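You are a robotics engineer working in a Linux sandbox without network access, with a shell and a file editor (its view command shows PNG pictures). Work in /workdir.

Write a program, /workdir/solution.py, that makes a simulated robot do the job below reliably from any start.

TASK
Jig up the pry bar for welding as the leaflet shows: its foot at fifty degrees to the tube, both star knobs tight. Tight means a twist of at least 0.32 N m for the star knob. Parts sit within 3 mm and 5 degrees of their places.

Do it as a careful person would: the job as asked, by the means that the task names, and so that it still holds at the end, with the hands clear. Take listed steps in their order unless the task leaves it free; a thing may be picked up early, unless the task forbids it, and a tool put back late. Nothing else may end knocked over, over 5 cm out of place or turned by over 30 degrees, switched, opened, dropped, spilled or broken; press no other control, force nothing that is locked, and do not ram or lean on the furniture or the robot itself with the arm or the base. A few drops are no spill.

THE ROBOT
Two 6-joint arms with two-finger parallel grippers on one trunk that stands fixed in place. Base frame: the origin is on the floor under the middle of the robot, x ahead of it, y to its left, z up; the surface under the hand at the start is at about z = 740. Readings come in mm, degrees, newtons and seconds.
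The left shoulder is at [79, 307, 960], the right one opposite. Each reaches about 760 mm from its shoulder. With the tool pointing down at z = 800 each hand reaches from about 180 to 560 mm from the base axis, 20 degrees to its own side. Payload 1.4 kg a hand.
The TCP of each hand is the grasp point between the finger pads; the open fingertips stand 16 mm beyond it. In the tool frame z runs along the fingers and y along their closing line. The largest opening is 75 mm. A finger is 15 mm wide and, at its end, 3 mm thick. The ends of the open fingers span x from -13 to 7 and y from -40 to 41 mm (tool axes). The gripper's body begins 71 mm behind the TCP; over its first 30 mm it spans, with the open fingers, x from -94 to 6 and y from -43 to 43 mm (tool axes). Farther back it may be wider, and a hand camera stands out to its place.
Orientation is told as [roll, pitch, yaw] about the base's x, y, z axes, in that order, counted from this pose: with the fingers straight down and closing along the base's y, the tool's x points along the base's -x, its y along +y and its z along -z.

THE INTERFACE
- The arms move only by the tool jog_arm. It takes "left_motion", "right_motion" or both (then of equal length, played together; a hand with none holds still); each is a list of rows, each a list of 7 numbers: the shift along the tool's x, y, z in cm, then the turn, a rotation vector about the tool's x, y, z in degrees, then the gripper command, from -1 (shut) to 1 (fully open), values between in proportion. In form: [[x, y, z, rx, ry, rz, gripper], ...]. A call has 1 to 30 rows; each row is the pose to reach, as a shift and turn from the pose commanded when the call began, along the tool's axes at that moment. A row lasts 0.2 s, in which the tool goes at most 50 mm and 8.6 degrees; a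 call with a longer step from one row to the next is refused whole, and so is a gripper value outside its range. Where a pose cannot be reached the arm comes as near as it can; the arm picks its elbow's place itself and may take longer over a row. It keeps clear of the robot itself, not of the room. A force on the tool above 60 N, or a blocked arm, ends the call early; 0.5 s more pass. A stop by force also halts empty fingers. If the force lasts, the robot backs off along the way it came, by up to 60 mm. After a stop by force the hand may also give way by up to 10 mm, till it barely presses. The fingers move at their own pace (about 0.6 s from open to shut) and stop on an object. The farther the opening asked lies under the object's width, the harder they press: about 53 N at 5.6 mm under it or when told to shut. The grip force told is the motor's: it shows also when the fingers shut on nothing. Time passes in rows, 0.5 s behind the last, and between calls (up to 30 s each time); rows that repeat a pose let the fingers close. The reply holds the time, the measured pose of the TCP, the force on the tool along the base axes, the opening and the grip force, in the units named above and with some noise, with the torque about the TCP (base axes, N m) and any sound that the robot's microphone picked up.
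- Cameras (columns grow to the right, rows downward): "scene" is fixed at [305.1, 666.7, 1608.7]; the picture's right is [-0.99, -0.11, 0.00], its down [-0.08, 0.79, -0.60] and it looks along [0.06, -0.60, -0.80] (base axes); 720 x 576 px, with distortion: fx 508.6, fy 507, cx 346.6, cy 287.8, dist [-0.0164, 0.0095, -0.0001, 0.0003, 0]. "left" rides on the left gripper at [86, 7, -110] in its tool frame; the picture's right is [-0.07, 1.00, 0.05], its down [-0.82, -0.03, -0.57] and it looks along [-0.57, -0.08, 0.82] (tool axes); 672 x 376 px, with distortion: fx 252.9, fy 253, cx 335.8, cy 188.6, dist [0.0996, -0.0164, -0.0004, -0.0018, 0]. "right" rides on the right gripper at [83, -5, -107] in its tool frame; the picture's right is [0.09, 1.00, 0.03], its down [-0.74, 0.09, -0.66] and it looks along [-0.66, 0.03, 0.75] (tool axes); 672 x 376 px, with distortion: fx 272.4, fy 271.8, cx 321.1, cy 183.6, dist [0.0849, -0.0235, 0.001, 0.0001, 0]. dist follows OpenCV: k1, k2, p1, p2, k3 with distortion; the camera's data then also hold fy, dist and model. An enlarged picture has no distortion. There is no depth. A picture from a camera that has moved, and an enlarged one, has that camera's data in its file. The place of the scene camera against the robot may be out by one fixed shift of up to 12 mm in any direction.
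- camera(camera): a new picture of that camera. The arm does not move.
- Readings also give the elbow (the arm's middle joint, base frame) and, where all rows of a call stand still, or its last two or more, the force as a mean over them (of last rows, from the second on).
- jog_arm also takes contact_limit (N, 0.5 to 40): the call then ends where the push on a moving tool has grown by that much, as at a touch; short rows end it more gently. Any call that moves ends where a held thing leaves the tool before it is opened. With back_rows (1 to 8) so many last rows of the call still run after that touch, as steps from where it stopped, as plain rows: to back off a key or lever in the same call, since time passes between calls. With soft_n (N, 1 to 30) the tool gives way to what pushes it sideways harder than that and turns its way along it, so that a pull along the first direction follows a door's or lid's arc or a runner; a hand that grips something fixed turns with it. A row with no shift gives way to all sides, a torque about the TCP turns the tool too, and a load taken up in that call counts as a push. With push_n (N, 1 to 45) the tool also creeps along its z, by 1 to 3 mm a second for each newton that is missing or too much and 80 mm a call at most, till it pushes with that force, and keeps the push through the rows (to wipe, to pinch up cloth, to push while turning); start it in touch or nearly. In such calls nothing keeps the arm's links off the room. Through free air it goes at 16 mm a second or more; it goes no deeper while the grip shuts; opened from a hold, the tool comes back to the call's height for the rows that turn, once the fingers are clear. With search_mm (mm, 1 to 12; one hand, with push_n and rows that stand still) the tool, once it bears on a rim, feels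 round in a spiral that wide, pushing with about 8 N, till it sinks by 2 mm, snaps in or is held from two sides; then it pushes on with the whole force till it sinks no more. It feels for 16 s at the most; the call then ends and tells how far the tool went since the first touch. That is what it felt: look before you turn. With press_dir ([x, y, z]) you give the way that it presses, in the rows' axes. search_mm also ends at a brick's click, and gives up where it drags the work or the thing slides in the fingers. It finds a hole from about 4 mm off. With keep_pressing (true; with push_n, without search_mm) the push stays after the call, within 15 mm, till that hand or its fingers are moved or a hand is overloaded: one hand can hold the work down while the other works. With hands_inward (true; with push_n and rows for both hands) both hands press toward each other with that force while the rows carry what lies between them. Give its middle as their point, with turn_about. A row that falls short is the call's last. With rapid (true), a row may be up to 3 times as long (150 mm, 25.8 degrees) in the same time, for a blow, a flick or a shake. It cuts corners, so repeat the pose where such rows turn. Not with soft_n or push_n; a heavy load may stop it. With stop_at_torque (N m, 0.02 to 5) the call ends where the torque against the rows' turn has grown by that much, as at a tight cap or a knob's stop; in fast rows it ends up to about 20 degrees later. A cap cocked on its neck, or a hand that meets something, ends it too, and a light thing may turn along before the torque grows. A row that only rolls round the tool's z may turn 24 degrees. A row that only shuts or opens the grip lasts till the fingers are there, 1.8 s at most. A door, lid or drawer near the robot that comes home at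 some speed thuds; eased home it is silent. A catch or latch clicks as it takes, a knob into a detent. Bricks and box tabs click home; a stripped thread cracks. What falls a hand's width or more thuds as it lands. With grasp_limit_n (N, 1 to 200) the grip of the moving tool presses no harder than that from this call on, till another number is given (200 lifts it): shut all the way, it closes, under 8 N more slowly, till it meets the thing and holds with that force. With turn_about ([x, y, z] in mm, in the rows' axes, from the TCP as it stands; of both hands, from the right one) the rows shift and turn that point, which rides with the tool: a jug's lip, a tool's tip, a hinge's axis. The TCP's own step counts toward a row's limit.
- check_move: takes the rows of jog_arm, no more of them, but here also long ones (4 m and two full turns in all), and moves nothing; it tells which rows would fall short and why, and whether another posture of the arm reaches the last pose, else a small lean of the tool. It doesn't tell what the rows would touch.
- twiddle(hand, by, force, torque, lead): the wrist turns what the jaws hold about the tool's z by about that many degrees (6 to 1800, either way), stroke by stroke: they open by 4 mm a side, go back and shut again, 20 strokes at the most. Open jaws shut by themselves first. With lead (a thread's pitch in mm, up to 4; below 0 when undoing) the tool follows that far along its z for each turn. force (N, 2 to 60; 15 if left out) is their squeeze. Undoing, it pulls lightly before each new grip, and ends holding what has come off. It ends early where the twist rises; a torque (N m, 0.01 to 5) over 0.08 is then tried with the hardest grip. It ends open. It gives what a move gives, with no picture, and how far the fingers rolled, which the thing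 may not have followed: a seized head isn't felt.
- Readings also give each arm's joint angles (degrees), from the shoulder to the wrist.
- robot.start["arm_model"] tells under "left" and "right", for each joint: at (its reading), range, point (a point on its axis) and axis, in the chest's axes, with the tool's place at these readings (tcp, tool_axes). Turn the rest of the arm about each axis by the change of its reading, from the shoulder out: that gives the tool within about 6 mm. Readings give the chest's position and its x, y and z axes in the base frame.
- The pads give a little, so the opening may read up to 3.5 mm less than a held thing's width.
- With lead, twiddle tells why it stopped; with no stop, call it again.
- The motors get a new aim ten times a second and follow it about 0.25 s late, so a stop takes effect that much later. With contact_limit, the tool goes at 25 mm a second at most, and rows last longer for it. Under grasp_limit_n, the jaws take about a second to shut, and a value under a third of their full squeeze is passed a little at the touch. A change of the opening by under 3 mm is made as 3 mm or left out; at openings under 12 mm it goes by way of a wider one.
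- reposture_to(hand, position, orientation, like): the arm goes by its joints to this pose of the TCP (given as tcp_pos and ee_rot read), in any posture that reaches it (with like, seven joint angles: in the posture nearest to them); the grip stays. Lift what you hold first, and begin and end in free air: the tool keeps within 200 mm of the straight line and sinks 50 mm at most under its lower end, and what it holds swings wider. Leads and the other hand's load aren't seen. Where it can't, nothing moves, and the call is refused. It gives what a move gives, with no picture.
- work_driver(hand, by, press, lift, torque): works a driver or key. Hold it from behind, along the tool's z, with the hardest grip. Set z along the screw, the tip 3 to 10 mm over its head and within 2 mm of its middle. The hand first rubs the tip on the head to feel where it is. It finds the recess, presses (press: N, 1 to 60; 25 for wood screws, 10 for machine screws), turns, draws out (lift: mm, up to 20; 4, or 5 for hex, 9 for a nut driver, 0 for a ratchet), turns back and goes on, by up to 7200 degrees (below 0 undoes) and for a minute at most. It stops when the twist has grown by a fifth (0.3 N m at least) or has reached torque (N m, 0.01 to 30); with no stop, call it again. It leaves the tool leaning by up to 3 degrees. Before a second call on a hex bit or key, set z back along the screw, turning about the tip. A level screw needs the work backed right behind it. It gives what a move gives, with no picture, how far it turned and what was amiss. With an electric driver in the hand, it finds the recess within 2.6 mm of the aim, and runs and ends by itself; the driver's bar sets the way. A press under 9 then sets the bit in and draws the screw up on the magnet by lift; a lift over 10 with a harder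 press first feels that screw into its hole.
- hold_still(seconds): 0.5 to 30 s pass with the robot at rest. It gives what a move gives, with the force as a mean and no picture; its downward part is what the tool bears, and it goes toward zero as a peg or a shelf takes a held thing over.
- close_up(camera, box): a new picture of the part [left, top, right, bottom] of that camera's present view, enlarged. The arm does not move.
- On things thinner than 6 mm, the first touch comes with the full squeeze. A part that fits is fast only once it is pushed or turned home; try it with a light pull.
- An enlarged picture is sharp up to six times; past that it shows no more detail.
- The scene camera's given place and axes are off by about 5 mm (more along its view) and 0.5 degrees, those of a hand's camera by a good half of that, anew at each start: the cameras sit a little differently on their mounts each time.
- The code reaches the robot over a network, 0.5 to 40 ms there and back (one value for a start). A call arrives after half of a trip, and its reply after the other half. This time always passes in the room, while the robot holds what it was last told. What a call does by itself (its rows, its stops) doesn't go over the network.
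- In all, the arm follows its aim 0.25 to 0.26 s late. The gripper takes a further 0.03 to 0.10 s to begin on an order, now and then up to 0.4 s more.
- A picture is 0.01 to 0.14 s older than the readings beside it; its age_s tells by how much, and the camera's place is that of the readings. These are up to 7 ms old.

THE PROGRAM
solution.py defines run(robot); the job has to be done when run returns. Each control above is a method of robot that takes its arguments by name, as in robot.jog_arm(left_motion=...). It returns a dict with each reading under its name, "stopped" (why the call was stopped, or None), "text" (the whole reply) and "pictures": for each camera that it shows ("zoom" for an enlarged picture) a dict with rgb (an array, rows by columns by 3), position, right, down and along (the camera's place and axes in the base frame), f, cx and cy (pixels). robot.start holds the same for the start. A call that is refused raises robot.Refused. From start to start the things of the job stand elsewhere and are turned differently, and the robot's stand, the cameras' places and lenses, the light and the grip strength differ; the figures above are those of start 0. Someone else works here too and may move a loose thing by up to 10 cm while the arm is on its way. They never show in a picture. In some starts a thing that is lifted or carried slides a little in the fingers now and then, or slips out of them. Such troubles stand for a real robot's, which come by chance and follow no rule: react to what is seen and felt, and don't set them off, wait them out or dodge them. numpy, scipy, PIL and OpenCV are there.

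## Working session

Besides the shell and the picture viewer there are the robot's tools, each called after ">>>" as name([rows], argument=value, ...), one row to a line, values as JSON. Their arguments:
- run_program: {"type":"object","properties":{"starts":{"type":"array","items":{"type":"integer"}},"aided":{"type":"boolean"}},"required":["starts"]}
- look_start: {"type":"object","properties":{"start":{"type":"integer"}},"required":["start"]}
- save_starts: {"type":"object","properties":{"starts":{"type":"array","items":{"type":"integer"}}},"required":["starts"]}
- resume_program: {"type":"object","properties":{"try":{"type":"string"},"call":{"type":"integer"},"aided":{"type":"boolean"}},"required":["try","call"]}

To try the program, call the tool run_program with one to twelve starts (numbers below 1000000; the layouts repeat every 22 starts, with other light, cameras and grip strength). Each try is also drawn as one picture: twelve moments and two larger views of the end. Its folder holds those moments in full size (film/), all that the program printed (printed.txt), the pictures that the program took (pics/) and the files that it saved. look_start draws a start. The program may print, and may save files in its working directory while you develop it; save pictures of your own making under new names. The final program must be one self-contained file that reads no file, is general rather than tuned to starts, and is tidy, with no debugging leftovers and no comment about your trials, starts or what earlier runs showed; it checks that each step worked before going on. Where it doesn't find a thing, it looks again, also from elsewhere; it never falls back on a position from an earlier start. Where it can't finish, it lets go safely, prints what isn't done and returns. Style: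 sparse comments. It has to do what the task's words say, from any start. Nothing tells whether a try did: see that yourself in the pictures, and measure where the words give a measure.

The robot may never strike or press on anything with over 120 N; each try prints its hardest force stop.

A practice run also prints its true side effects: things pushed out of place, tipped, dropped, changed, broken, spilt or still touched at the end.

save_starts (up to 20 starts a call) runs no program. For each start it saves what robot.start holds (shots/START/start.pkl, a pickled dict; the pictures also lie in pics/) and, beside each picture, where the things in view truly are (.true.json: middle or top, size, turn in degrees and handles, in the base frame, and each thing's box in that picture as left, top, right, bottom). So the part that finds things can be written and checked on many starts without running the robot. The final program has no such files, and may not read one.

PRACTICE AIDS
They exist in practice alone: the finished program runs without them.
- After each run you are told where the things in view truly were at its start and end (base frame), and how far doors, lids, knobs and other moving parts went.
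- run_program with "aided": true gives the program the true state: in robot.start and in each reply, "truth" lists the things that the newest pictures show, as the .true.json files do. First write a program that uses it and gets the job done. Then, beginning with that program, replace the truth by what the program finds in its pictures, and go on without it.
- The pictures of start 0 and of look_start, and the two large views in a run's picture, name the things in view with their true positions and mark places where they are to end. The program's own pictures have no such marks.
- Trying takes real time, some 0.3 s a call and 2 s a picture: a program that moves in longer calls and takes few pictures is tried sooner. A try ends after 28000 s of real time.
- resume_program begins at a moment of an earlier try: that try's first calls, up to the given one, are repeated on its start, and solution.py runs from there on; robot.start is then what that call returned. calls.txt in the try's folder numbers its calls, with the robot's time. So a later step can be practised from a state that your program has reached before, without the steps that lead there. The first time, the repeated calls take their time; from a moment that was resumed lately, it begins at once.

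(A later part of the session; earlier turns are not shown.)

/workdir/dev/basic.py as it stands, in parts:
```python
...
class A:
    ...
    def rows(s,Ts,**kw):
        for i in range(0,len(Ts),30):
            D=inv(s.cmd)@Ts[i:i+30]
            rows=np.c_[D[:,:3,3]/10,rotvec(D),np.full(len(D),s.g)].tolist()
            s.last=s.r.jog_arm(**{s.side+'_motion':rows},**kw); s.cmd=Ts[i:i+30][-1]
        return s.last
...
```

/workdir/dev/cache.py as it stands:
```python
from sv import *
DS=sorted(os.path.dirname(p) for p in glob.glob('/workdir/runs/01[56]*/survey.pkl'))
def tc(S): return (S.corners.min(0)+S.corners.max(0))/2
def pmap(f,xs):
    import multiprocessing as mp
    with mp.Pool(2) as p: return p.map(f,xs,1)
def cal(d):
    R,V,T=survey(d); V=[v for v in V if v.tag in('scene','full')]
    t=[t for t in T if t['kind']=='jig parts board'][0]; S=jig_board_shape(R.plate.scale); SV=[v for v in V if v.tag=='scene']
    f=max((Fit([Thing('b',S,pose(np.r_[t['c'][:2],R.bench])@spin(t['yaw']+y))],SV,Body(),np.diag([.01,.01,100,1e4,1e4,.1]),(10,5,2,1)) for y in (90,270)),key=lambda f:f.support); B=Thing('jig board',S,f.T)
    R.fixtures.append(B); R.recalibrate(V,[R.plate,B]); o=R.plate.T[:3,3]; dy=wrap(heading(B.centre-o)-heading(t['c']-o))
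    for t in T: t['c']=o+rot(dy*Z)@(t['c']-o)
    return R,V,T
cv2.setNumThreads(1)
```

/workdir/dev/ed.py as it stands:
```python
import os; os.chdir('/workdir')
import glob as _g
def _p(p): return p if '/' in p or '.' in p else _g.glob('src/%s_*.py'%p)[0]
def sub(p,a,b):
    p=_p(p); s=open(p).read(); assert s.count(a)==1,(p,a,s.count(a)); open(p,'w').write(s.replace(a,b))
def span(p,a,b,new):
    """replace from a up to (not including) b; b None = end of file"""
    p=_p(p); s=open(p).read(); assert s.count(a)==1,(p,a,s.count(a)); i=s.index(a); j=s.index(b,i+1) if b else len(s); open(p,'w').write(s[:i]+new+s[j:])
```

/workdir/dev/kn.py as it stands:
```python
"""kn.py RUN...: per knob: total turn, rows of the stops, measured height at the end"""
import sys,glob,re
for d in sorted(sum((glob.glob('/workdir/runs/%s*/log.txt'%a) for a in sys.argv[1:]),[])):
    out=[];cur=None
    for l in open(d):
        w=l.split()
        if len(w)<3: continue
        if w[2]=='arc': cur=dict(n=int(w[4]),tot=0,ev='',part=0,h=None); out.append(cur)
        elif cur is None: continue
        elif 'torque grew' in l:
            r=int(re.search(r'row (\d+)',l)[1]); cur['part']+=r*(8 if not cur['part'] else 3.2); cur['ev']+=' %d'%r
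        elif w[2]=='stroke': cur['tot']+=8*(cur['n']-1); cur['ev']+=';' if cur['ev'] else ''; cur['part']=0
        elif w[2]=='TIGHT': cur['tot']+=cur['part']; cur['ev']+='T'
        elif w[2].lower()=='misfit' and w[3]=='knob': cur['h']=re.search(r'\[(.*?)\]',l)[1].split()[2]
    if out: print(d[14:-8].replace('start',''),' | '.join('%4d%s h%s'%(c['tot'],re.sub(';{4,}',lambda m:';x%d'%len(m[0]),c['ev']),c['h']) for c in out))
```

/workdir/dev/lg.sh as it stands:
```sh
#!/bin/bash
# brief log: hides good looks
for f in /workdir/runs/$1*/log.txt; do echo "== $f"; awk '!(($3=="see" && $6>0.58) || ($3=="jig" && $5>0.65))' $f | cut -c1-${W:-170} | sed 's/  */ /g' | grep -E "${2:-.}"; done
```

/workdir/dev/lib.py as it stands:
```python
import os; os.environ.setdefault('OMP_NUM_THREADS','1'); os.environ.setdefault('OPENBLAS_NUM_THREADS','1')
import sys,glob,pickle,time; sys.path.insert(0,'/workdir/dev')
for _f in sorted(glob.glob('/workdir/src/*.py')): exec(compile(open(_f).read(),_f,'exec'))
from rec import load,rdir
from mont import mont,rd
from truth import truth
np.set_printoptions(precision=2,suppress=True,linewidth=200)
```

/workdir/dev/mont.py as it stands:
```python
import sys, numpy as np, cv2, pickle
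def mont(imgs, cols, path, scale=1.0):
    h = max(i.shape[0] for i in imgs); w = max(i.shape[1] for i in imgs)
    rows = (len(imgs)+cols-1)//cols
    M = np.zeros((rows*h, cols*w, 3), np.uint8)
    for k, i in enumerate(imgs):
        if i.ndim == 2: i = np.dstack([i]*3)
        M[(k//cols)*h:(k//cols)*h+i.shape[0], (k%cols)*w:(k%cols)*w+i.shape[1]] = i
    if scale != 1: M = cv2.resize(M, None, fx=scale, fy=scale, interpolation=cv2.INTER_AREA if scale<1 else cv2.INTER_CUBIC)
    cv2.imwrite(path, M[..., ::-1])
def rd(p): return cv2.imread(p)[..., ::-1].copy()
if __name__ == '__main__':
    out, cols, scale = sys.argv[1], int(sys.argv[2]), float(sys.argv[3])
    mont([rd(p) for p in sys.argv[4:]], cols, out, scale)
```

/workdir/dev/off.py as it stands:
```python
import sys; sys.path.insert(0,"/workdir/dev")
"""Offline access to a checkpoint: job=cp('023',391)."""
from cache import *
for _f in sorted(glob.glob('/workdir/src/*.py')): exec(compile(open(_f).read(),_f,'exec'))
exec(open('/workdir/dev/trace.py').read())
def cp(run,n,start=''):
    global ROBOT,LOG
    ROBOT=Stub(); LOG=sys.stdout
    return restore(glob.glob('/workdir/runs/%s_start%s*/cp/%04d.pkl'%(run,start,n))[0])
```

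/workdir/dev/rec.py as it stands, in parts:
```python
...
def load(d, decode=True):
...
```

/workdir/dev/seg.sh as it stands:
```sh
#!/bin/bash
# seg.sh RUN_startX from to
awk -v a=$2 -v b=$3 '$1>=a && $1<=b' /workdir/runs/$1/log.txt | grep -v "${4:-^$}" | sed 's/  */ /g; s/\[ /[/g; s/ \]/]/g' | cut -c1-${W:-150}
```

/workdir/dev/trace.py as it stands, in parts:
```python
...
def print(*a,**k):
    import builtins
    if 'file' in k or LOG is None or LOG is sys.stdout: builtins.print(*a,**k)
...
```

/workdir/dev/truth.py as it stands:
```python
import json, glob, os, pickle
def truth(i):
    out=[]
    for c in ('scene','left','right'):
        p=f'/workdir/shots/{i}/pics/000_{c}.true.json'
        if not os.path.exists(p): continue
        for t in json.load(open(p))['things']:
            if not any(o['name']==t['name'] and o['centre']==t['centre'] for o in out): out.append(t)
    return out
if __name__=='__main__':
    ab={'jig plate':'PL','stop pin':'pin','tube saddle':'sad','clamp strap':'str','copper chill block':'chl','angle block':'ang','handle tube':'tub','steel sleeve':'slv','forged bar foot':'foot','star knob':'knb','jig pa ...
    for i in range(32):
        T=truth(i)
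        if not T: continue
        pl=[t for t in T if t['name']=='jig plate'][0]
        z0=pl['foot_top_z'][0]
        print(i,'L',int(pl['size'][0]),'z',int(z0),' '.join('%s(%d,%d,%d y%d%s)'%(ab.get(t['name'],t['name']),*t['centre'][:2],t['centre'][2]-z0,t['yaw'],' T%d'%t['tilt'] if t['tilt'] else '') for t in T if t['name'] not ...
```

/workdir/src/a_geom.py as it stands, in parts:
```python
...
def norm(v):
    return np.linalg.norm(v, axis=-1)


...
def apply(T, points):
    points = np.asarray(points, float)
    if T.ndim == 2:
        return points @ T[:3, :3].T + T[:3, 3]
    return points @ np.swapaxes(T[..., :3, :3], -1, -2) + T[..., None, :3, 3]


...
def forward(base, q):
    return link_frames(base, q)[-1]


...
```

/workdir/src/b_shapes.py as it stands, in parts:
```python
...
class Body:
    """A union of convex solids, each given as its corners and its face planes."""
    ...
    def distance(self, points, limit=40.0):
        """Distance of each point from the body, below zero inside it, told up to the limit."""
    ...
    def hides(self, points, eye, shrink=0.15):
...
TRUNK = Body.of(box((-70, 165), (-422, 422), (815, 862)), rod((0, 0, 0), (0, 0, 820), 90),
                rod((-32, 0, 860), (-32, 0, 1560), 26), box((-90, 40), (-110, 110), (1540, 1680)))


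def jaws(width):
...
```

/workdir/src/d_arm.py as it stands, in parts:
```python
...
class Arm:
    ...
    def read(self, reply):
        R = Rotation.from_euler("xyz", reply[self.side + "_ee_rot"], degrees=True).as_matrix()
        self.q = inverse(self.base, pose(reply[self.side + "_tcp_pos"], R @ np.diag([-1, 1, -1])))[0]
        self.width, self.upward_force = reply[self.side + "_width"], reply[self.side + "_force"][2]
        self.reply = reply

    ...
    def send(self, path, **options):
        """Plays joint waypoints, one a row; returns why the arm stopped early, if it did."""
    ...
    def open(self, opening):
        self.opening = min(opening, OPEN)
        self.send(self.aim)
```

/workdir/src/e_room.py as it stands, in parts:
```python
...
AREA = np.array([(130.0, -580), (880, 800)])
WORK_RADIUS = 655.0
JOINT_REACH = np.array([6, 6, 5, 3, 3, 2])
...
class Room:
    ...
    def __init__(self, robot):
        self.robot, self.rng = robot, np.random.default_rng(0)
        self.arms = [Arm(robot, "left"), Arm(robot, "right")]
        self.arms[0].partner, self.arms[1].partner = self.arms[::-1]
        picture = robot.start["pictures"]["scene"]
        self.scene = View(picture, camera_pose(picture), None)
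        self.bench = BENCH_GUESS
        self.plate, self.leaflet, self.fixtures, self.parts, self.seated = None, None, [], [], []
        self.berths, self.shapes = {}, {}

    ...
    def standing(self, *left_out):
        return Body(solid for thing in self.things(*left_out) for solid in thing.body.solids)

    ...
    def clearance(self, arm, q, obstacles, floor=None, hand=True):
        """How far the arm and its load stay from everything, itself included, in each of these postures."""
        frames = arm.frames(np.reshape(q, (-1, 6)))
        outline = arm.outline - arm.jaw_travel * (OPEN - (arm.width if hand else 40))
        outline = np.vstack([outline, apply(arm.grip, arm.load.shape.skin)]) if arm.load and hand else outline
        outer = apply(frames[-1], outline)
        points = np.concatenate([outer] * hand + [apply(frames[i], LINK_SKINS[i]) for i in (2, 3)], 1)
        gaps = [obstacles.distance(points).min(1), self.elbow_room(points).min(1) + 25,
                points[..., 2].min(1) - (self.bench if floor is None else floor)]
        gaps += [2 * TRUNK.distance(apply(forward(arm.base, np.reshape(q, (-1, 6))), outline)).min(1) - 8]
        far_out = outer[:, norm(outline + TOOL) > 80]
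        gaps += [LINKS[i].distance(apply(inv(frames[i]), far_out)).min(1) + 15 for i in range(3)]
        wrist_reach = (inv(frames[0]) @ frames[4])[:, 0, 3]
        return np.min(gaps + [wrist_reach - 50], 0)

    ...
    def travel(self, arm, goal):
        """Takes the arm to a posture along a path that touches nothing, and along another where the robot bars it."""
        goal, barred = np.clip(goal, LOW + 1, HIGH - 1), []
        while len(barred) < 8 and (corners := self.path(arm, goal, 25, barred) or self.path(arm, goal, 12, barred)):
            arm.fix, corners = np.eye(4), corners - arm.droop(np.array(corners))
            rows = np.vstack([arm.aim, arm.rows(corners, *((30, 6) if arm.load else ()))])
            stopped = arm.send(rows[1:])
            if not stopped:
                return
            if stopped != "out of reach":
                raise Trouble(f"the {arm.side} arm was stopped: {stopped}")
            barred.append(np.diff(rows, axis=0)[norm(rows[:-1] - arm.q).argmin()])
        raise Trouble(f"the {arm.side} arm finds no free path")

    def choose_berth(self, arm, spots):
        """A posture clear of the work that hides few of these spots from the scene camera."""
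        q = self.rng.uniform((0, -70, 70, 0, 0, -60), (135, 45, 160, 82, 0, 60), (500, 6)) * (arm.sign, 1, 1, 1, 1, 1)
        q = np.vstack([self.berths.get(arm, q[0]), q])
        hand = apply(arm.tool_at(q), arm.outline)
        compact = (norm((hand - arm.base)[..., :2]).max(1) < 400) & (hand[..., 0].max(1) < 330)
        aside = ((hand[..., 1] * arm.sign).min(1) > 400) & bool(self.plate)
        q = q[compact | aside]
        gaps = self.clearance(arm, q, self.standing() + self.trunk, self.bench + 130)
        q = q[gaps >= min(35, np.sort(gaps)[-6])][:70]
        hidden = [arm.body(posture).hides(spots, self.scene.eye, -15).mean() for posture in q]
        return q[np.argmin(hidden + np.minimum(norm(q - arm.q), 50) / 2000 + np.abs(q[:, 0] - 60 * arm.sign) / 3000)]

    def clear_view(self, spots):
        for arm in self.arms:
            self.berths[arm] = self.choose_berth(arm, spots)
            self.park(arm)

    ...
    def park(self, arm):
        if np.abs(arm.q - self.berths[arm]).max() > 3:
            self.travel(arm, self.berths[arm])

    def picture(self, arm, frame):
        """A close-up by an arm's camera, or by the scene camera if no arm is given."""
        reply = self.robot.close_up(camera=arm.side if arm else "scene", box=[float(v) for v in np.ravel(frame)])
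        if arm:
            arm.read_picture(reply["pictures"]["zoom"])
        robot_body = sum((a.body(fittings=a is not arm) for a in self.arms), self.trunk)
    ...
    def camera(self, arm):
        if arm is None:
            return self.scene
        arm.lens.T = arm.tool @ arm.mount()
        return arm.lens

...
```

```bash
cd /workdir; python - <<'E'
exec(open('/workdir/dev/ed.py').read())
sub('b','''(1540, 1680)))
''','''(1540, 1680)))
SHOULDERS = Body.of(box((0, 60), (-300, 300), (930, 960)))
''')
sub('e','''        gaps += [2 * TRUNK.distance(apply(forward(arm.base, np.reshape(q, (-1, 6))), outline)).min(1) - 8]
''','''        as_read = apply(forward(arm.base, np.reshape(q, (-1, 6))), outline)
        gaps += [2 * TRUNK.distance(as_read).min(1) - 8, SHOULDERS.distance(as_read, 150).min(1) - 85]
''')
sub('e','''            barred.append(np.diff(rows, axis=0)[norm(rows[:-1] - arm.q).argmin()])
''','''            reached = norm(rows[:-1] - arm.q).argmin()
            barred.append(rows[reached + 1] - rows[reached])
            arm.send(arm.rows(rows[reached::-1][:3]))
''')
sub('e','''    def choose_berth(self, arm, spots):
        """A posture clear of the work that hides few of these spots from the scene camera."""''','''    def choose_berth(self, arm):
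        """A posture clear of the work that hides few of the watched spots from the scene camera."""''')
sub('e','hides(spots, self.scene.eye, -15)','hides(self.watched, self.scene.eye, -15)')
sub('e','''        for arm in self.arms:
            self.berths[arm] = self.choose_berth(arm, spots)
''','''        self.watched = spots
        for arm in self.arms:
            self.berths[arm] = self.choose_berth(arm)
''')
sub('e','''        if np.abs(arm.q - self.berths[arm]).max() > 3:
            self.travel(arm, self.berths[arm])
''','''        try:
            if np.abs(arm.q - self.berths[arm]).max() > 3:
                self.travel(arm, self.berths[arm])
        except Trouble:
            del self.berths[arm]
            self.berths[arm] = self.choose_berth(arm)
            raise
''')
sub('e','self.berths, self.shapes = {}, {}','self.berths, self.shapes, self.watched = {}, {}, None')
E
grep -n "def distance" -A16 src/*.py | cut -d- -f3-; cd dev; cat > /tmp/q4.py <<'E'
exec(open('/workdir/dev/off.py').read())
np.set_printoptions(precision=1,suppress=True,linewidth=170)
job=cp('049',550,'126'); R=job.room; a=R.arms[0]
for j in ([-118.2, -25.7, 0.0, 136.2, 74.1, 89.2, -36.8],[-118.8, -30.8, 0.0, 132.2, 79.1, 89.6, -37.3],[-22.0, 5.5, 0.0, 100.6, 73.5, 90.7, -21.6]):
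    q=np.array([-j[0],j[1],j[3],j[4],-(j[5]-90),-j[6]]); print(R.clearance(a,q,R.standing()+R.trunk))
from rec import load
for s in ('125','127','128','130','131','132'):
    L=load('/workdir/runs/049_start'+s,False); m=[]
    for x in L:
        r=x[2]
        if isinstance(r,dict) and 'left_tcp_pos' in r:
            for a in R.arms:
                a.read(r); m.append((SHOULDERS.distance(apply(forward(a.base,a.q),a.outline),150).min()-85,r[a.side+'_tcp_pos']))
    print(s,min(m),min(x for x in m if x[1][2]<830))
E
python /tmp/q4.py
```

```text
src/b_shapes.py:48:    def distance(self, points, limit=40.0):
        """Distance of each point from the body, below zero inside it, told up to the limit."""
        flat = np.reshape(points, (-1, 3))
        result = np.full(len(flat), float(limit))
        if self.solids:
            close = np.flatnonzero(flat[:, 2] < self.high[:, 2].max() + limit)
            x, y, z = np.ascontiguousarray(flat[close].T)
            for (_, planes), low, high in zip(self.solids, self.low - limit, self.high + limit):
                i = np.flatnonzero((y > low[1]) & (y < high[1]))
                i = close[i[(x[i] > low[0]) & (x[i] < high[0]) & (z[i] > low[2]) & (z[i] < high[2])]]
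                if len(i):
                    result[i] = np.minimum(result[i], (planes[:, :3] @ flat[i].T + planes[:, 3:]).max(0))
        return result.reshape(np.shape(points)[:-1])

    def span(self, points, way):
        """Where lines through the points first enter the body and last leave it."""
        first, last = np.full(points.shape[:-1], 999.0), np.full(points.shape[:-1], -999.0)
[-15.8]
[-21.9]
[40.]
125 (np.float64(15.879850352798258), [227.1, -379.4, 1031.7]) (np.float64(50.014450125318604), [263.1, -304.6, 816.2])
127 (np.float64(-27.518020262677965), [322.5, -24.2, 950.1]) (np.float64(65.0), [342.3, 342.3, 785.6])
128 (np.float64(-22.058035268535974), [246.2, -147.2, 933.6]) (np.float64(-8.215337162126445), [248.6, -199.2, 785.2])
130 (np.float64(16.54860857216002), [322.1, -167.8, 835.3]) (np.float64(49.73226415705281), [355.4, -166.1, 800.4])
131 (np.float64(-54.514818304480514), [233.5, 191.5, 951.6]) (np.float64(62.18895781741085), [367.8, 251.5, 808.3])
132 (np.float64(-50.09591410735993), [285.1, 13.5, 908.6]) (np.float64(-12.131141494826835), [187.9, -423.4, 763.9])
```

```bash
cd /workdir; python - <<'E'
exec(open('/workdir/dev/ed.py').read())
sub('b','''SHOULDERS = Body.of(box((0, 60), (-300, 300), (930, 960)))
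''','')
sub('e','''        as_read = apply(forward(arm.base, np.reshape(q, (-1, 6))), outline)
        gaps += [2 * TRUNK.distance(as_read).min(1) - 8, SHOULDERS.distance(as_read, 150).min(1) - 85]
''','''        as_read = forward(arm.base, np.reshape(q, (-1, 6)))
        gaps += [2 * TRUNK.distance(apply(as_read, outline)).min(1) - 8, norm(as_read[:, :3, 3] - arm.base) - SHOULDER_RADIUS]
''')
sub('e','WORK_RADIUS = 655.0','WORK_RADIUS, SHOULDER_RADIUS = 655.0, 110.0')
E
cd dev; sed -i 's/SHOULDERS.distance(apply(forward(a.base,a.q),a.outline),150).min()-85/round(norm(forward(a.base,a.q)[:3,3]-a.base))/' /tmp/q4.py; python /tmp/q4.py; awk 'length>126{print FILENAME":"FNR": "length}' ../src/*.py
```

```text
[-1.7]
[-7.]
[40.]
125 (194, [223.0, -374.6, 1035.4]) (348, [332.0, -149.8, 803.6])
127 (155, [153.8, -423.5, 960.2]) (317, [342.6, 343.4, 824.1])
128 (138, [196.3, -305.3, 938.8]) (258, [249.1, -198.6, 817.4])
130 (193, [222.4, -374.3, 1032.3]) (336, [366.1, 291.8, 820.9])
131 (112, [168.6, 279.1, 975.5]) (292, [307.8, 242.5, 816.2])
132 (193, [222.2, -375.3, 1032.7]) (249, [188.8, -427.5, 789.5])
```

>>> run_program(starts=[126,129,133,134,135,136,137,138], aided=true)

```text
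start 126: the program ran to its end; ended at 1352 s after 1030 calls; force stops 0; side effects: none; picture: runs/051_start126/film.png
truly, at the start (base frame, mm): jig plate middle [535.0, 84.0, 782.0], turned -103.0 degrees; stop pin middle [289.0, -321.0, 762.0], turned 178.0 degrees; stop pin middle [352.0, -125.0, 762.0], turned -11.0 degrees; stop pin middle [301.0, -254.0, 762.0], turned -162.0 degrees; tube saddle middle [317.0, -179.0, 760.0], turned -163.0 degrees; clamp strap middle [472.0, -193.0, 777.0], turned -13.0 degrees; tube saddle middle [402.0, -208.0, 766.0], turned 167.0 degrees; clamp strap middle [535.0, -208.0, 777.0], turned -13.0 degrees; copper chill block middle [420.0, -130.0, 759.0], turned 49.0 degrees; angle block middle [496.0, -319.0, 765.0], turned -13.0 degrees; handle tube middle [611.0, 494.0, 775.0], turned 160.0 degrees; steel sleeve middle [654.0, 434.0, 769.0], turned 18.0 degrees; forged bar foot middle [483.0, 399.0, 774.0], turned 60.0 degrees; star knob middle [613.0, 375.0, 763.0], turned -137.0 degrees; star knob middle [686.0, 344.0, 763.0], turned 7.0 degrees; jig parts board middle [455.0, -266.0, 766.0], turned -13.0 degrees
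truly, at the end (base frame, mm): jig plate middle [535.0, 84.0, 782.0], turned -103.0 degrees; stop pin middle [467.0, -59.0, 775.0], turned 92.0 degrees; stop pin middle [528.0, 272.0, 775.0], turned -120.0 degrees; stop pin middle [428.0, 18.0, 775.0], turned -130.0 degrees; tube saddle middle [515.0, 216.0, 774.0], turned -103.0 degrees; clamp strap middle [532.0, 120.0, 785.0], turned -103.0 degrees; tube saddle middle [496.0, 129.0, 774.0], turned 78.0 degrees; clamp strap middle [552.0, 208.0, 785.0], turned -103.0 degrees; copper chill block middle [481.0, 65.0, 767.0], turned 99.0 degrees; angle block middle [517.0, -33.0, 773.0], turned -102.0 degrees; handle tube middle [494.0, 117.0, 791.0], turned -102.0 degrees; steel sleeve middle [482.0, 64.0, 798.0], turned -88.0 degrees; forged bar foot middle [471.0, -41.0, 788.0], turned -52.0 degrees; star knob middle [557.0, 207.0, 821.0], turned -135.0 degrees; star knob middle [537.0, 120.0, 821.0], turned 35.0 degrees; jig parts board middle [455.0, -266.0, 766.0], turned -13.0 degrees

start 129: the program ran to its end; ended at 1375 s after 1089 calls; force stops 0; side effects: none; picture: runs/051_start129/film.png
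truly, at the start (base frame, mm): jig plate middle [429.0, 193.0, 785.0], turned -83.0 degrees; stop pin middle [312.0, -99.0, 770.0], turned -3.0 degrees; stop pin middle [416.0, -50.0, 784.0], turned -70.0 degrees; stop pin middle [293.0, -311.0, 751.0], turned -174.0 degrees; tube saddle middle [421.0, -89.0, 768.0], turned 93.0 degrees; clamp strap middle [551.0, -152.0, 780.0], turned -87.0 degrees; tube saddle middle [516.0, -84.0, 768.0], turned 87.0 degrees; clamp strap middle [587.0, -231.0, 757.0], turned -160.0 degrees; copper chill block middle [601.0, -80.0, 761.0], turned 17.0 degrees; angle block middle [429.0, -212.0, 767.0], turned -87.0 degrees; handle tube middle [345.0, 587.0, 777.0], turned -161.0 degrees; steel sleeve middle [367.0, 514.0, 771.0], turned -23.0 degrees; forged bar foot middle [282.0, 461.0, 777.0], turned -153.0 degrees; star knob middle [409.0, 460.0, 764.0], turned 49.0 degrees; star knob middle [487.0, 501.0, 764.0], turned -176.0 degrees; bar parts board middle [363.0, 518.0, 753.0], turned -84.0 degrees
truly, at the end (base frame, mm): jig plate middle [429.0, 193.0, 785.0], turned -83.0 degrees; stop pin middle [346.0, 90.0, 778.0], turned -45.0 degrees; stop pin middle [356.0, 379.0, 778.0], turned 44.0 degrees; stop pin middle [412.0, 26.0, 778.0], turned -143.0 degrees; tube saddle middle [363.0, 318.0, 777.0], turned 97.0 degrees; clamp strap middle [402.0, 323.0, 788.0], turned -83.0 degrees; tube saddle middle [374.0, 224.0, 777.0], turned 98.0 degrees; clamp strap middle [413.0, 228.0, 788.0], turned -84.0 degrees; copper chill block middle [382.0, 155.0, 770.0], turned 31.0 degrees; angle block middle [452.0, 68.0, 776.0], turned -84.0 degrees; handle tube middle [377.0, 211.0, 795.0], turned -82.0 degrees; steel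 sleeve middle [384.0, 155.0, 802.0], turned -157.0 degrees; forged bar foot middle [412.0, 44.0, 792.0], turned -34.0 degrees; star knob middle [407.0, 323.0, 827.0], turned -40.0 degrees; star knob middle [418.0, 229.0, 827.0], turned 80.0 degrees; bar parts board middle [363.0, 518.0, 753.0], turned -84.0 degrees

start 133: the program ran to its end; ended at 1315 s after 1029 calls; force stops 0; side effects: none; picture: runs/051_start133/film.png
truly, at the start (base frame, mm): jig plate middle [433.0, 182.0, 788.0], turned -79.0 degrees; stop pin middle [404.0, -94.0, 774.0], turned 9.0 degrees; stop pin middle [341.0, -161.0, 769.0], turned -157.0 degrees; stop pin middle [368.0, -276.0, 769.0], turned 72.0 degrees; tube saddle middle [342.0, -73.0, 767.0], turned -80.0 degrees; clamp strap middle [611.0, -135.0, 783.0], turned -82.0 degrees; tube saddle middle [572.0, -76.0, 772.0], turned 98.0 degrees; clamp strap middle [670.0, -185.0, 769.0], turned -116.0 degrees; copper chill block middle [651.0, -65.0, 766.0], turned 139.0 degrees; angle block middle [502.0, -202.0, 771.0], turned -82.0 degrees; handle tube middle [354.0, 560.0, 781.0], turned -169.0 degrees; steel sleeve middle [363.0, 480.0, 776.0], turned -118.0 degrees; forged bar foot middle [220.0, 340.0, 752.0], turned -87.0 degrees; star knob middle [412.0, 443.0, 769.0], turned 125.0 degrees; star knob middle [495.0, 507.0, 769.0], turned -21.0 degrees; bar parts board middle [372.0, 497.0, 759.0], turned -71.0 degrees
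truly, at the end (base frame, mm): jig plate middle [433.0, 182.0, 788.0], turned -79.0 degrees; stop pin middle [362.0, 80.0, 782.0], turned -131.0 degrees; stop pin middle [351.0, 352.0, 782.0], turned 67.0 degrees; stop pin middle [429.0, 25.0, 782.0], turned -129.0 degrees; tube saddle middle [362.0, 295.0, 780.0], turned -79.0 degrees; clamp strap middle [415.0, 214.0, 791.0], turned -79.0 degrees; tube saddle middle [380.0, 207.0, 780.0], turned 101.0 degrees; clamp strap middle [398.0, 302.0, 791.0], turned -79.0 degrees; copper chill block middle [392.0, 144.0, 774.0], turned -105.0 degrees; angle block middle [464.0, 68.0, 779.0], turned -79.0 degrees; handle tube middle [382.0, 196.0, 797.0], turned -78.0 degrees; steel sleeve middle [393.0, 144.0, 804.0], turned -162.0 degrees; forged bar foot middle [425.0, 43.0, 794.0], turned -29.0 degrees; star knob middle [403.0, 303.0, 827.0], turned -83.0 degrees; star knob middle [420.0, 215.0, 827.0], turned 104.0 degrees; bar parts board middle [372.0, 497.0, 759.0], turned -71.0 degrees

start 134: the program ran to its end; ended at 1340 s after 1038 calls; force stops 0; side effects: none; picture: runs/051_start134/film.png
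truly, at the start (base frame, mm): jig plate middle [406.0, 227.0, 780.0], turned -88.0 degrees; stop pin middle [393.0, -165.0, 766.0], turned 88.0 degrees; stop pin middle [336.0, -236.0, 761.0], turned -1.0 degrees; stop pin middle [304.0, -84.0, 761.0], turned 147.0 degrees; tube saddle middle [490.0, 16.0, 753.0], turned -78.0 degrees; clamp strap middle [585.0, -125.0, 775.0], turned -89.0 degrees; tube saddle middle [556.0, -62.0, 765.0], turned 85.0 degrees; clamp strap middle [637.0, -169.0, 754.0], turned -94.0 degrees; copper chill block middle [633.0, -61.0, 758.0], turned 81.0 degrees; angle block middle [433.0, -262.0, 755.0], turned 174.0 degrees; handle tube middle [320.0, 619.0, 772.0], turned 14.0 degrees; steel sleeve middle [350.0, 505.0, 767.0], turned -70.0 degrees; forged bar foot middle [273.0, 492.0, 772.0], turned -37.0 degrees; star knob middle [408.0, 515.0, 761.0], turned -43.0 degrees; star knob middle [438.0, 578.0, 761.0], turned 38.0 degrees; bar parts board middle [355.0, 560.0, 751.0], turned -80.0 degrees
truly, at the end (base frame, mm): jig plate middle [408.0, 227.0, 780.0], turned -88.0 degrees; stop pin middle [380.0, 77.0, 774.0], turned -24.0 degrees; stop pin middle [324.0, 140.0, 774.0], turned 150.0 degrees; stop pin middle [357.0, 402.0, 774.0], turned 126.0 degrees; tube saddle middle [361.0, 259.0, 772.0], turned -89.0 degrees; clamp strap middle [397.0, 260.0, 783.0], turned -88.0 degrees; tube saddle middle [359.0, 346.0, 772.0], turned 92.0 degrees; clamp strap middle [395.0, 347.0, 783.0], turned -88.0 degrees; angle block middle [420.0, 112.0, 771.0], turned -88.0 degrees; handle tube middle [362.0, 249.0, 789.0], turned -89.0 degrees; steel sleeve middle [363.0, 197.0, 796.0], turned -159.0 degrees; forged bar foot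 middle [379.0, 95.0, 786.0], turned -39.0 degrees; star knob middle [402.0, 260.0, 818.0], turned -161.0 degrees; star knob middle [399.0, 347.0, 818.0], turned 26.0 degrees

start 135: the program ran to its end; ended at 1387 s after 995 calls; force stops 0; side effects: none; picture: runs/051_start135/film.png
truly, at the start (base frame, mm): jig plate middle [433.0, 184.0, 779.0], turned -98.0 degrees; stop pin middle [313.0, -40.0, 761.0], turned -128.0 degrees; stop pin middle [247.0, -51.0, 761.0], turned -47.0 degrees; stop pin middle [237.0, -242.0, 761.0], turned -161.0 degrees; tube saddle middle [360.0, -105.0, 764.0], turned 101.0 degrees; clamp strap middle [485.0, -145.0, 775.0], turned -79.0 degrees; tube saddle middle [445.0, -89.0, 764.0], turned 101.0 degrees; clamp strap middle [497.0, -207.0, 775.0], turned -79.0 degrees; copper chill block middle [521.0, -75.0, 758.0], turned -111.0 degrees; angle block middle [382.0, -215.0, 763.0], turned -79.0 degrees; handle tube middle [457.0, 596.0, 771.0], turned -3.0 degrees; steel sleeve middle [435.0, 509.0, 766.0], turned -42.0 degrees; forged bar foot middle [338.0, 477.0, 771.0], turned 18.0 degrees; star knob middle [516.0, 515.0, 760.0], turned -177.0 degrees; star knob middle [585.0, 489.0, 760.0], turned 119.0 degrees; jig parts board middle [414.0, -159.0, 764.0], turned -79.0 degrees
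truly, at the end (base frame, mm): jig plate middle [437.0, 184.0, 779.0], turned -99.0 degrees; stop pin middle [338.0, 114.0, 773.0], turned 102.0 degrees; stop pin middle [420.0, 365.0, 773.0], turned 19.0 degrees; stop pin middle [380.0, 41.0, 773.0], turned 69.0 degrees; tube saddle middle [411.0, 311.0, 772.0], turned -99.0 degrees; clamp strap middle [447.0, 305.0, 782.0], turned -99.0 degrees; tube saddle middle [397.0, 225.0, 772.0], turned -99.0 degrees; clamp strap middle [432.0, 219.0, 782.0], turned -100.0 degrees; copper chill block middle [386.0, 163.0, 765.0], turned -162.0 degrees; angle block middle [426.0, 69.0, 771.0], turned -99.0 degrees; handle tube middle [395.0, 214.0, 788.0], turned -99.0 degrees; steel sleeve middle [388.0, 163.0, 795.0], turned -140.0 degrees; forged bar foot middle [382.0, 59.0, 785.0], turned -49.0 degrees; star knob middle [451.0, 304.0, 818.0], turned 126.0 degrees; star knob middle [437.0, 218.0, 818.0], turned -100.0 degrees; jig parts board middle [414.0, -159.0, 764.0], turned -80.0 degrees

start 136: the program ran to its end; ended at 1231 s after 773 calls; force stops 0; side effects: jig sleeve on the floor; picture: runs/051_start136/film.png
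truly, at the start (base frame, mm): jig plate middle [533.0, 104.0, 789.0], turned -87.0 degrees; stop pin middle [322.0, -174.0, 771.0], turned 170.0 degrees; stop pin middle [435.0, -328.0, 771.0], turned 11.0 degrees; stop pin middle [628.0, -323.0, 771.0], turned 39.0 degrees; tube saddle middle [470.0, -161.0, 774.0], turned 69.0 degrees; clamp strap middle [545.0, -262.0, 784.0], turned -115.0 degrees; tube saddle middle [545.0, -196.0, 774.0], turned 65.0 degrees; clamp strap middle [536.0, -367.0, 770.0], turned -172.0 degrees; copper chill block middle [612.0, -227.0, 768.0], turned -134.0 degrees; angle block middle [427.0, -259.0, 773.0], turned -115.0 degrees; handle tube middle [579.0, 497.0, 782.0], turned -16.0 degrees; steel sleeve middle [557.0, 391.0, 777.0], turned 75.0 degrees; forged bar foot middle [518.0, 450.0, 782.0], turned -8.0 degrees; star knob middle [630.0, 358.0, 771.0], turned -42.0 degrees; star knob middle [673.0, 326.0, 771.0], turned -14.0 degrees; jig parts board middle [482.0, -233.0, 774.0], turned -115.0 degrees
truly, at the end (base frame, mm): jig plate middle [533.0, 104.0, 789.0], turned -87.0 degrees; stop pin middle [455.0, 19.0, 783.0], turned -25.0 degrees; stop pin middle [509.0, -39.0, 783.0], turned 52.0 degrees; stop pin middle [480.0, 271.0, 783.0], turned 27.0 degrees; tube saddle middle [483.0, 218.0, 781.0], turned 93.0 degrees; clamp strap middle [545.0, -262.0, 784.0], turned -115.0 degrees; tube saddle middle [487.0, 135.0, 781.0], turned 93.0 degrees; clamp strap middle [536.0, -367.0, 770.0], turned -173.0 degrees; copper chill block middle [490.0, 74.0, 775.0], turned -168.0 degrees; angle block middle [546.0, -5.0, 780.0], turned -87.0 degrees; handle tube middle [488.0, 125.0, 797.0], turned -87.0 degrees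; steel sleeve middle [56.0, 308.0, 19.0], turned -34.0 degrees; forged bar foot middle [518.0, 451.0, 782.0], turned -8.0 degrees; star knob middle [583.0, 307.0, 769.0], turned -1.0 degrees; star knob middle [673.0, 326.0, 771.0], turned -14.0 degrees; jig parts board middle [482.0, -233.0, 774.0], turned -115.0 degrees

start 137: the program ran to its end; ended at 1512 s after 1159 calls; force stops 0; side effects: none; picture: runs/051_start137/film.png
truly, at the start (base frame, mm): jig plate middle [506.0, 42.0, 786.0], turned 179.0 degrees; stop pin middle [316.0, -214.0, 768.0], turned -76.0 degrees; stop pin middle [377.0, -114.0, 768.0], turned -148.0 degrees; stop pin middle [571.0, -143.0, 768.0], turned 37.0 degrees; tube saddle middle [308.0, -322.0, 766.0], turned 80.0 degrees; clamp strap middle [569.0, -284.0, 782.0], turned -99.0 degrees; tube saddle middle [551.0, -220.0, 771.0], turned 81.0 degrees; clamp strap middle [559.0, -344.0, 782.0], turned -99.0 degrees; copper chill block middle [625.0, -232.0, 765.0], turned 72.0 degrees; angle block middle [454.0, -313.0, 770.0], turned -101.0 degrees; handle tube middle [587.0, 469.0, 780.0], turned -179.0 degrees; steel sleeve middle [577.0, 327.0, 775.0], turned 143.0 degrees; forged bar foot middle [484.0, 373.0, 779.0], turned 126.0 degrees; star knob middle [610.0, 348.0, 769.0], turned -65.0 degrees; star knob middle [684.0, 292.0, 769.0], turned -26.0 degrees; jig parts board middle [500.0, -273.0, 772.0], turned -99.0 degrees
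truly, at the end (base frame, mm): jig plate middle [506.0, 42.0, 786.0], turned 179.0 degrees; stop pin middle [363.0, 76.0, 780.0], turned 127.0 degrees; stop pin middle [426.0, 127.0, 780.0], turned 21.0 degrees; stop pin middle [677.0, 84.0, 780.0], turned 60.0 degrees; tube saddle middle [623.0, 85.0, 779.0], turned -1.0 degrees; clamp strap middle [622.0, 51.0, 789.0], turned -180.0 degrees; tube saddle middle [540.0, 86.0, 779.0], turned 179.0 degrees; clamp strap middle [539.0, 52.0, 789.0], turned 179.0 degrees; copper chill block middle [479.0, 87.0, 773.0], turned 15.0 degrees; angle block middle [396.0, 36.0, 778.0], turned 180.0 degrees; handle tube middle [530.0, 86.0, 794.0], turned 179.0 degrees; steel sleeve middle [480.0, 87.0, 801.0], turned -109.0 degrees; forged bar foot middle [380.0, 77.0, 792.0], turned -131.0 degrees; star knob middle [539.0, 47.0, 823.0], turned 131.0 degrees; star knob middle [622.0, 46.0, 823.0], turned 178.0 degrees; jig parts board middle [500.0, -273.0, 772.0], turned -99.0 degrees

start 138: the program ran to its end; ended at 1337 s after 1020 calls; force stops 0; side effects: none; picture: runs/051_start138/film.png
truly, at the start (base frame, mm): jig plate middle [492.0, 226.0, 771.0], turned -176.0 degrees; stop pin middle [444.0, 103.0, 740.0], turned -166.0 degrees; stop pin middle [389.0, 60.0, 752.0], turned -89.0 degrees; stop pin middle [480.0, -154.0, 752.0], turned -77.0 degrees; tube saddle middle [500.0, 33.0, 756.0], turned 103.0 degrees; clamp strap middle [627.0, -2.0, 766.0], turned -77.0 degrees; tube saddle middle [584.0, 53.0, 756.0], turned 103.0 degrees; clamp strap middle [700.0, -90.0, 745.0], turned -54.0 degrees; copper chill block middle [660.0, 70.0, 749.0], turned -55.0 degrees; angle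 block middle [528.0, -76.0, 755.0], turned -77.0 degrees; handle tube middle [384.0, 707.0, 766.0], turned 7.0 degrees; steel sleeve middle [371.0, 589.0, 760.0], turned 64.0 degrees; forged bar foot middle [301.0, 588.0, 765.0], turned -61.0 degrees; star knob middle [430.0, 631.0, 754.0], turned -18.0 degrees; star knob middle [521.0, 542.0, 754.0], turned 115.0 degrees; bar parts board middle [401.0, 627.0, 743.0], turned -89.0 degrees
truly, at the end (base frame, mm): jig plate middle [492.0, 226.0, 771.0], turned -176.0 degrees; stop pin middle [341.0, 250.0, 765.0], turned 170.0 degrees; stop pin middle [403.0, 307.0, 765.0], turned -91.0 degrees; stop pin middle [665.0, 284.0, 765.0], turned -24.0 degrees; tube saddle middle [523.0, 274.0, 763.0], turned 3.0 degrees; clamp strap middle [526.0, 239.0, 774.0], turned -177.0 degrees; tube saddle middle [610.0, 280.0, 763.0], turned -177.0 degrees; clamp strap middle [613.0, 245.0, 774.0], turned -177.0 degrees; copper chill block middle [461.0, 270.0, 757.0], turned -60.0 degrees; angle block middle [378.0, 210.0, 763.0], turned -176.0 degrees; handle tube middle [512.0, 274.0, 780.0], turned -177.0 degrees; steel sleeve middle [461.0, 271.0, 787.0], turned -73.0 degrees; forged bar foot middle [359.0, 251.0, 777.0], turned -126.0 degrees; star knob middle [612.0, 240.0, 809.0], turned 26.0 degrees; star knob middle [526.0, 234.0, 809.0], turned 128.0 degrees; bar parts board middle [402.0, 627.0, 743.0], turned -89.0 degrees
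```

```bash
cd /workdir; W=110 dev/lg.sh 051 '[A-Z]{3}|>|File|Error' | grep -v "TIGHT\|torque grew\|BLOCKED\|NOJIG\|STOCK\|LOOKED\|MOVED 0"; python dev/kn.py 051; cd dev; python score.py 051
```

```text
== /workdir/runs/051_start126/log.txt
1030 1352 END cpu 208 mem 447 14 2
== /workdir/runs/051_start129/log.txt
 780 862 MISFIT foot 2.6 mm 0.8 deg [ 2.6 -0.4 -0. ] E[0.3 0.1 0.2] t0/0
 888 984 MISFIT foot 2.6 mm 0.8 deg [ 2.6 -0.4 -0. ] E[0.3 0.1 0.2] t0/0
 920 1015 MISFIT foot 2.6 mm 0.8 deg [ 2.6 -0.4 -0. ] E[0.3 0.1 0.2] t0/0
 952 1041 MISFIT foot 2.7 mm 0.8 deg [ 2.6 -0.4 -0. ] E[0.3 0.1 0.2] t0/0
1020 1203 MISFIT foot 2.6 mm 0.8 deg [ 2.6 -0.4 -0. ] E[0.3 0.1 0.2] t0/0
1087 1370 MISFIT foot 2.6 mm 0.8 deg [ 2.6 -0.4 -0. ] E[0.3 0.1 0.2] t0/0
1089 1375 END cpu 193 mem 282 14 2
== /workdir/runs/051_start133/log.txt
1029 1314 END cpu 211 mem 333 14 2
== /workdir/runs/051_start134/log.txt
 586 637 TROUBLE something keeps the fingers from the strap
 587 637 MISFIT pin 3.9 mm 0.0 deg [-3.9 -0.2 -0. ] E[-2.3 0.7 -0.4] t0/7
 610 669 TROUBLE something keeps the fingers from the strap
 611 669 MISFIT pin 3.9 mm 0.0 deg [-3.9 -0.2 -0. ] E[-2.3 0.7 -0.4] t0/7
 620 684 MISFIT pin 3.1 mm 3.0 deg [-3.1 0.2 -0.2] E[-1.4 0.7 -0.5] t3/7
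 705 763 MISFIT strap 3.3 mm 1.0 deg [0.9 3. 1.1] E[0.5 0.1 1.9] t1/0
 707 768 PLATE MOVED 2.9 mm 0.56 deg
1038 1339 END cpu 197 mem 281 14 2
== /workdir/runs/051_start135/log.txt
 626 734 MISFIT strap 3.6 mm 1.9 deg [-0.6 3. 1.9] E[-1.1 -1.6 2.8] t2/0
 628 738 PLATE MOVED 2.9 mm 0.73 deg
 816 939 MISFIT knob 1.9 mm 4.1 deg [-0. -0.9 1.7] E[-0.1 -0.9 0.6] t4/0
 908 1166 PLATE MOVED 1.6 mm 0.51 deg
 995 1387 END cpu 213 mem 330 14 2
== /workdir/runs/051_start136/log.txt
 368 450 > l heard: thud, thud | stopped in row 7 (left hand): the held thing left the tool; the commanded
 369 451 TROUBLE the tube is not where it was
 406 516 TROUBLE the tube is not where it was
 409 519 > l stopped in row 1 (left hand): the held thing left the tool; the commanded pose is now the mea
 410 520 TROUBLE the tube is not where it was
 556 746 TROUBLE no sleeve is to be seen
 622 916 TROUBLE no sleeve is to be seen
 665 989 TROUBLE no sleeve is to be seen
 670 1019 TROUBLE the sleeve is not where it was
 748 1179 TROUBLE no sleeve is to be seen
 753 1190 TROUBLE the sleeve is not where it was
 773 1231 CRASH DEV LIMIT
 773 1231 END cpu 374 mem 355 8 0
== /workdir/runs/051_start137/log.txt
 741 826 > r right hand out of reach, approached as far as the arm can: row 1 (row 1: the arm can't take t
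1159 1512 END cpu 181 mem 281 14 2
== /workdir/runs/051_start138/log.txt
 178 265 > l stopped in row 1 (left hand): the held thing left the tool; the commanded pose is now the mea
 179 266 TROUBLE the chill is not where it was
 688 773 TROUBLE something keeps the fingers from the strap
1020 1337 END cpu 177 mem 330 14 2
051_126 2270 8 13T 2 9T h-0.5 | 2217 7 10T 2 6T h-0.5
051_129 2105 11 11T 2 4T h0.1 | 2089 10 11T 2 4T h-1.
051_133 2145 22; 2 11T 2 4T h-0.5 | 2123 22; 2 7T 2 5T h0.2
051_134 2139 21; 2 10T 2 4T h-0.4 | 2126 22; 2 8T 2 4T h-0.4
051_135 2817 20 13T 2 5T h-0.3 | 2659 21; 2 5T 2 4T h0.1
051_137 2764 10; 2 12T 2 3T h0.2 | 2720 12; 2 4T 3 4T h0.5
051_138 2126 15; 2 6T 2 3T h-0.1 | 2139 23; 2 10T 2 4T h-1.3
51_126 14 max 1.6 tilt 0 tu 0.5,1.0,0.3/1 sl 1.1,1.1,0.3/0 fo -0.4,-0.1,0.4/1 st 0.7/0 0.6/0 kz -0.0 -0.0
51_129 14 max 2.7 tilt 0 tu 1.1,1.5,0.2/1 sl 0.6,2.0,-0.2/0 fo 2.7,-0.0,0.5/-1 st 0.5/0 0.4/-1 kz 0.1 0.1
51_133 14 max 1.4 tilt 0 tu 0.5,0.5,-0.2/1 sl 0.1,1.4,-0.1/0 fo -0.5,-0.1,-0.1/0 st 0.5/0 0.3/0 kz -0.4 -0.4
51_134 13 max 0.9 tilt 0 tu -0.5,0.6,0.2/-1 sl -0.5,0.2,0.5/0 fo -0.5,0.4,0.2/-1 st 0.3/0 0.6/0 kz -0.1 -0.1
51_135 14 max 1.7 tilt 0 tu -0.0,0.1,-0.3/0 sl -0.7,1.5,-0.1/0 fo -0.7,-0.7,-0.3/0 st 0.8/0 0.4/-1 kz 0.3 0.3
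51_137 14 max 1.2 tilt 0 tu -0.9,0.4,-0.7/0 sl -1.0,0.3,-0.2/0 fo -0.8,-0.8,0.2/0 st 0.8/1 0.2/0 kz 0.1 0.1
51_138 14 max 1.2 tilt 0 tu 0.4,-0.1,0.2/-1 sl -0.4,-0.3,0.5/0 fo -0.1,-0.4,0.2/0 st 0.6/-1 1.2/-1 kz -0.0 -0.0
```

```bash
cd /workdir; dev/seg.sh 051_start136 352 412 | cut -c1-150; grep -h "heard" runs/0{37,38,39,41,46,48,49,51}*/log.txt | cut -c1-90; cd dev; cat > /tmp/q3.py <<'E'
exec(open('/workdir/dev/lib.py').read())
L=load('/workdir/runs/051_start136',False)
for i,x in enumerate(L):
    r=x[2]
    if 360<=i<=369 and isinstance(r,dict) and 'left_tcp_pos' in r and x[0]=='jog_arm':
        print(i,len(list(x[1].values())[0]),r['left_tcp_pos'],r['left_ee_rot'],r['left_width'],r['left_gripper_force'])
    if 364<=i<=376 and isinstance(r,dict) and r.get('truth') and x[0]!='jog_arm': print(i,[(t['name'][-6:],t['centre'],t['tilt']) for t in r['truth'] if t['name'] in('handle tube','steel sleeve')])
E
python /tmp/q3.py
```

```text
 352 431 see block r 0.77 [0.8 0.8] d [0.9 -0.5 1.6] [-0.8 0.4 0.4] sc 2.3 S E[0.8 0.6 0.6] t1/0
 352 431 misfit block 0.6 mm 0.5 deg [0.4 0.4 -0.3] E[0.8 0.6 0.6] t1/0
 353 431 pick tube left cost 2.5 lean 14 [591. 506. 773.] [-89. -0. 18.] [0.3 0. -1.]
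 358 440 see tube l 0.87 [0.9 0.8] d [1.3 0.4 -0.9] [0.3 -0.1 -0.2] sc 13.2 L E[0.4 -0.1 -0.3] t1/0
 361 442 see tube l 0.85 [0.9 0.8] d [-0.9 -1.8 0.2] [-0.1 -0.2 0.2] sc 12.4 L E[2.4 0.1 -0.2] t1/0
 364 446 grasped 36.6 of 36.6 [-0. -0.1 0.5]
 367 447 see tube l 0.81 [0.8 0.8] d [-0.1 0.2 0.4] [0. 0.1 -0.4] sc 8.8 L E[2.3 1.1 1.1] t1/0
 367 447 seat tube left lean 15
 368 450 > l heard: thud, thud | stopped in row 7 (left hand): the held thing left the tool; the commanded pose is now the measured one
 369 451 TROUBLE the tube is not where it was
 392 491 LOOKED [601. 372. 856.] 169 missing ['sleeve']
 393 491 pick tube left cost 2.8 lean 14 [595. 379. 760.] [-37. -0. 22.] [0.3 0. -1.]
 397 510 see tube l 0.85 [0.9 0.8] d [1.3 0.7 -1.8] [-2.4 -0.1 0.7] sc 8.5 L E[0.7 -0.8 -1.3] t3/0
 400 512 see tube l 0.83 [0.9 0.8] d [-1.7 -2. -0.6] [-0.3 0.2 0.2] sc 5.8 L E[2.7 0.8 -0.4] t4/0
 403 515 grasped 36.6 of 36.6 [-0.7 0.3 -0.4]
 406 516 TROUBLE the tube is not where it was
 408 516 see tube l 0.68 [0.5 0.7] d [10.7 1.9 30.8] [-1.6 -5.2 -3.6] sc 6.9 L E[-0. 0. 0.] t7/0
 408 516 seat tube left lean 9
 409 519 > l stopped in row 1 (left hand): the held thing left the tool; the commanded pose is now the measured one
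 410 520 TROUBLE the tube is not where it was
 368  450    > l heard: thud, thud | stopped in row 7 (left hand): the held thing left the
362 3 [541.6, 512.5, 797.8] [1.8, -16.5, -15.8] 61.5 0.1
363 2 [541.2, 513.0, 796.7] [1.6, -16.7, -15.7] 61.5 0.1
364 1 [541.2, 512.5, 795.8] [1.7, -16.6, -15.7] 36.6 54.8
365 3 [542.0, 512.2, 826.5] [1.7, -16.8, -15.8] 36.6 55.0
366 [('e tube', [579.0, 497.0, 811.0], 0), ('sleeve', [557.0, 391.0, 777.0], 0)]
367 [('e tube', [579.0, 497.0, 811.0], 0), ('sleeve', [557.0, 391.0, 777.0], 0)]
368 17 [558.9, 388.9, 877.1] [2.4, -16.3, -38.8] 0.0 40.2
369 4 [558.9, 388.9, 877.2] [2.4, -16.3, -38.8] 0.0 40.5
371 [('e tube', [583.0, 370.0, 771.0], 0), ('sleeve', [56.0, 308.0, 19.0], 90)]
372 [('e tube', [583.0, 370.0, 771.0], 0), ('sleeve', [56.0, 308.0, 19.0], 90)]
373 [('e tube', [583.0, 370.0, 771.0], 0), ('sleeve', [56.0, 308.0, 19.0], 90)]
374 [('e tube', [583.0, 370.0, 771.0], 0), ('sleeve', [56.0, 308.0, 19.0], 90)]
376 [('e tube', [583.0, 370.0, 771.0], 0), ('sleeve', [56.0, 308.0, 19.0], 90)]
```

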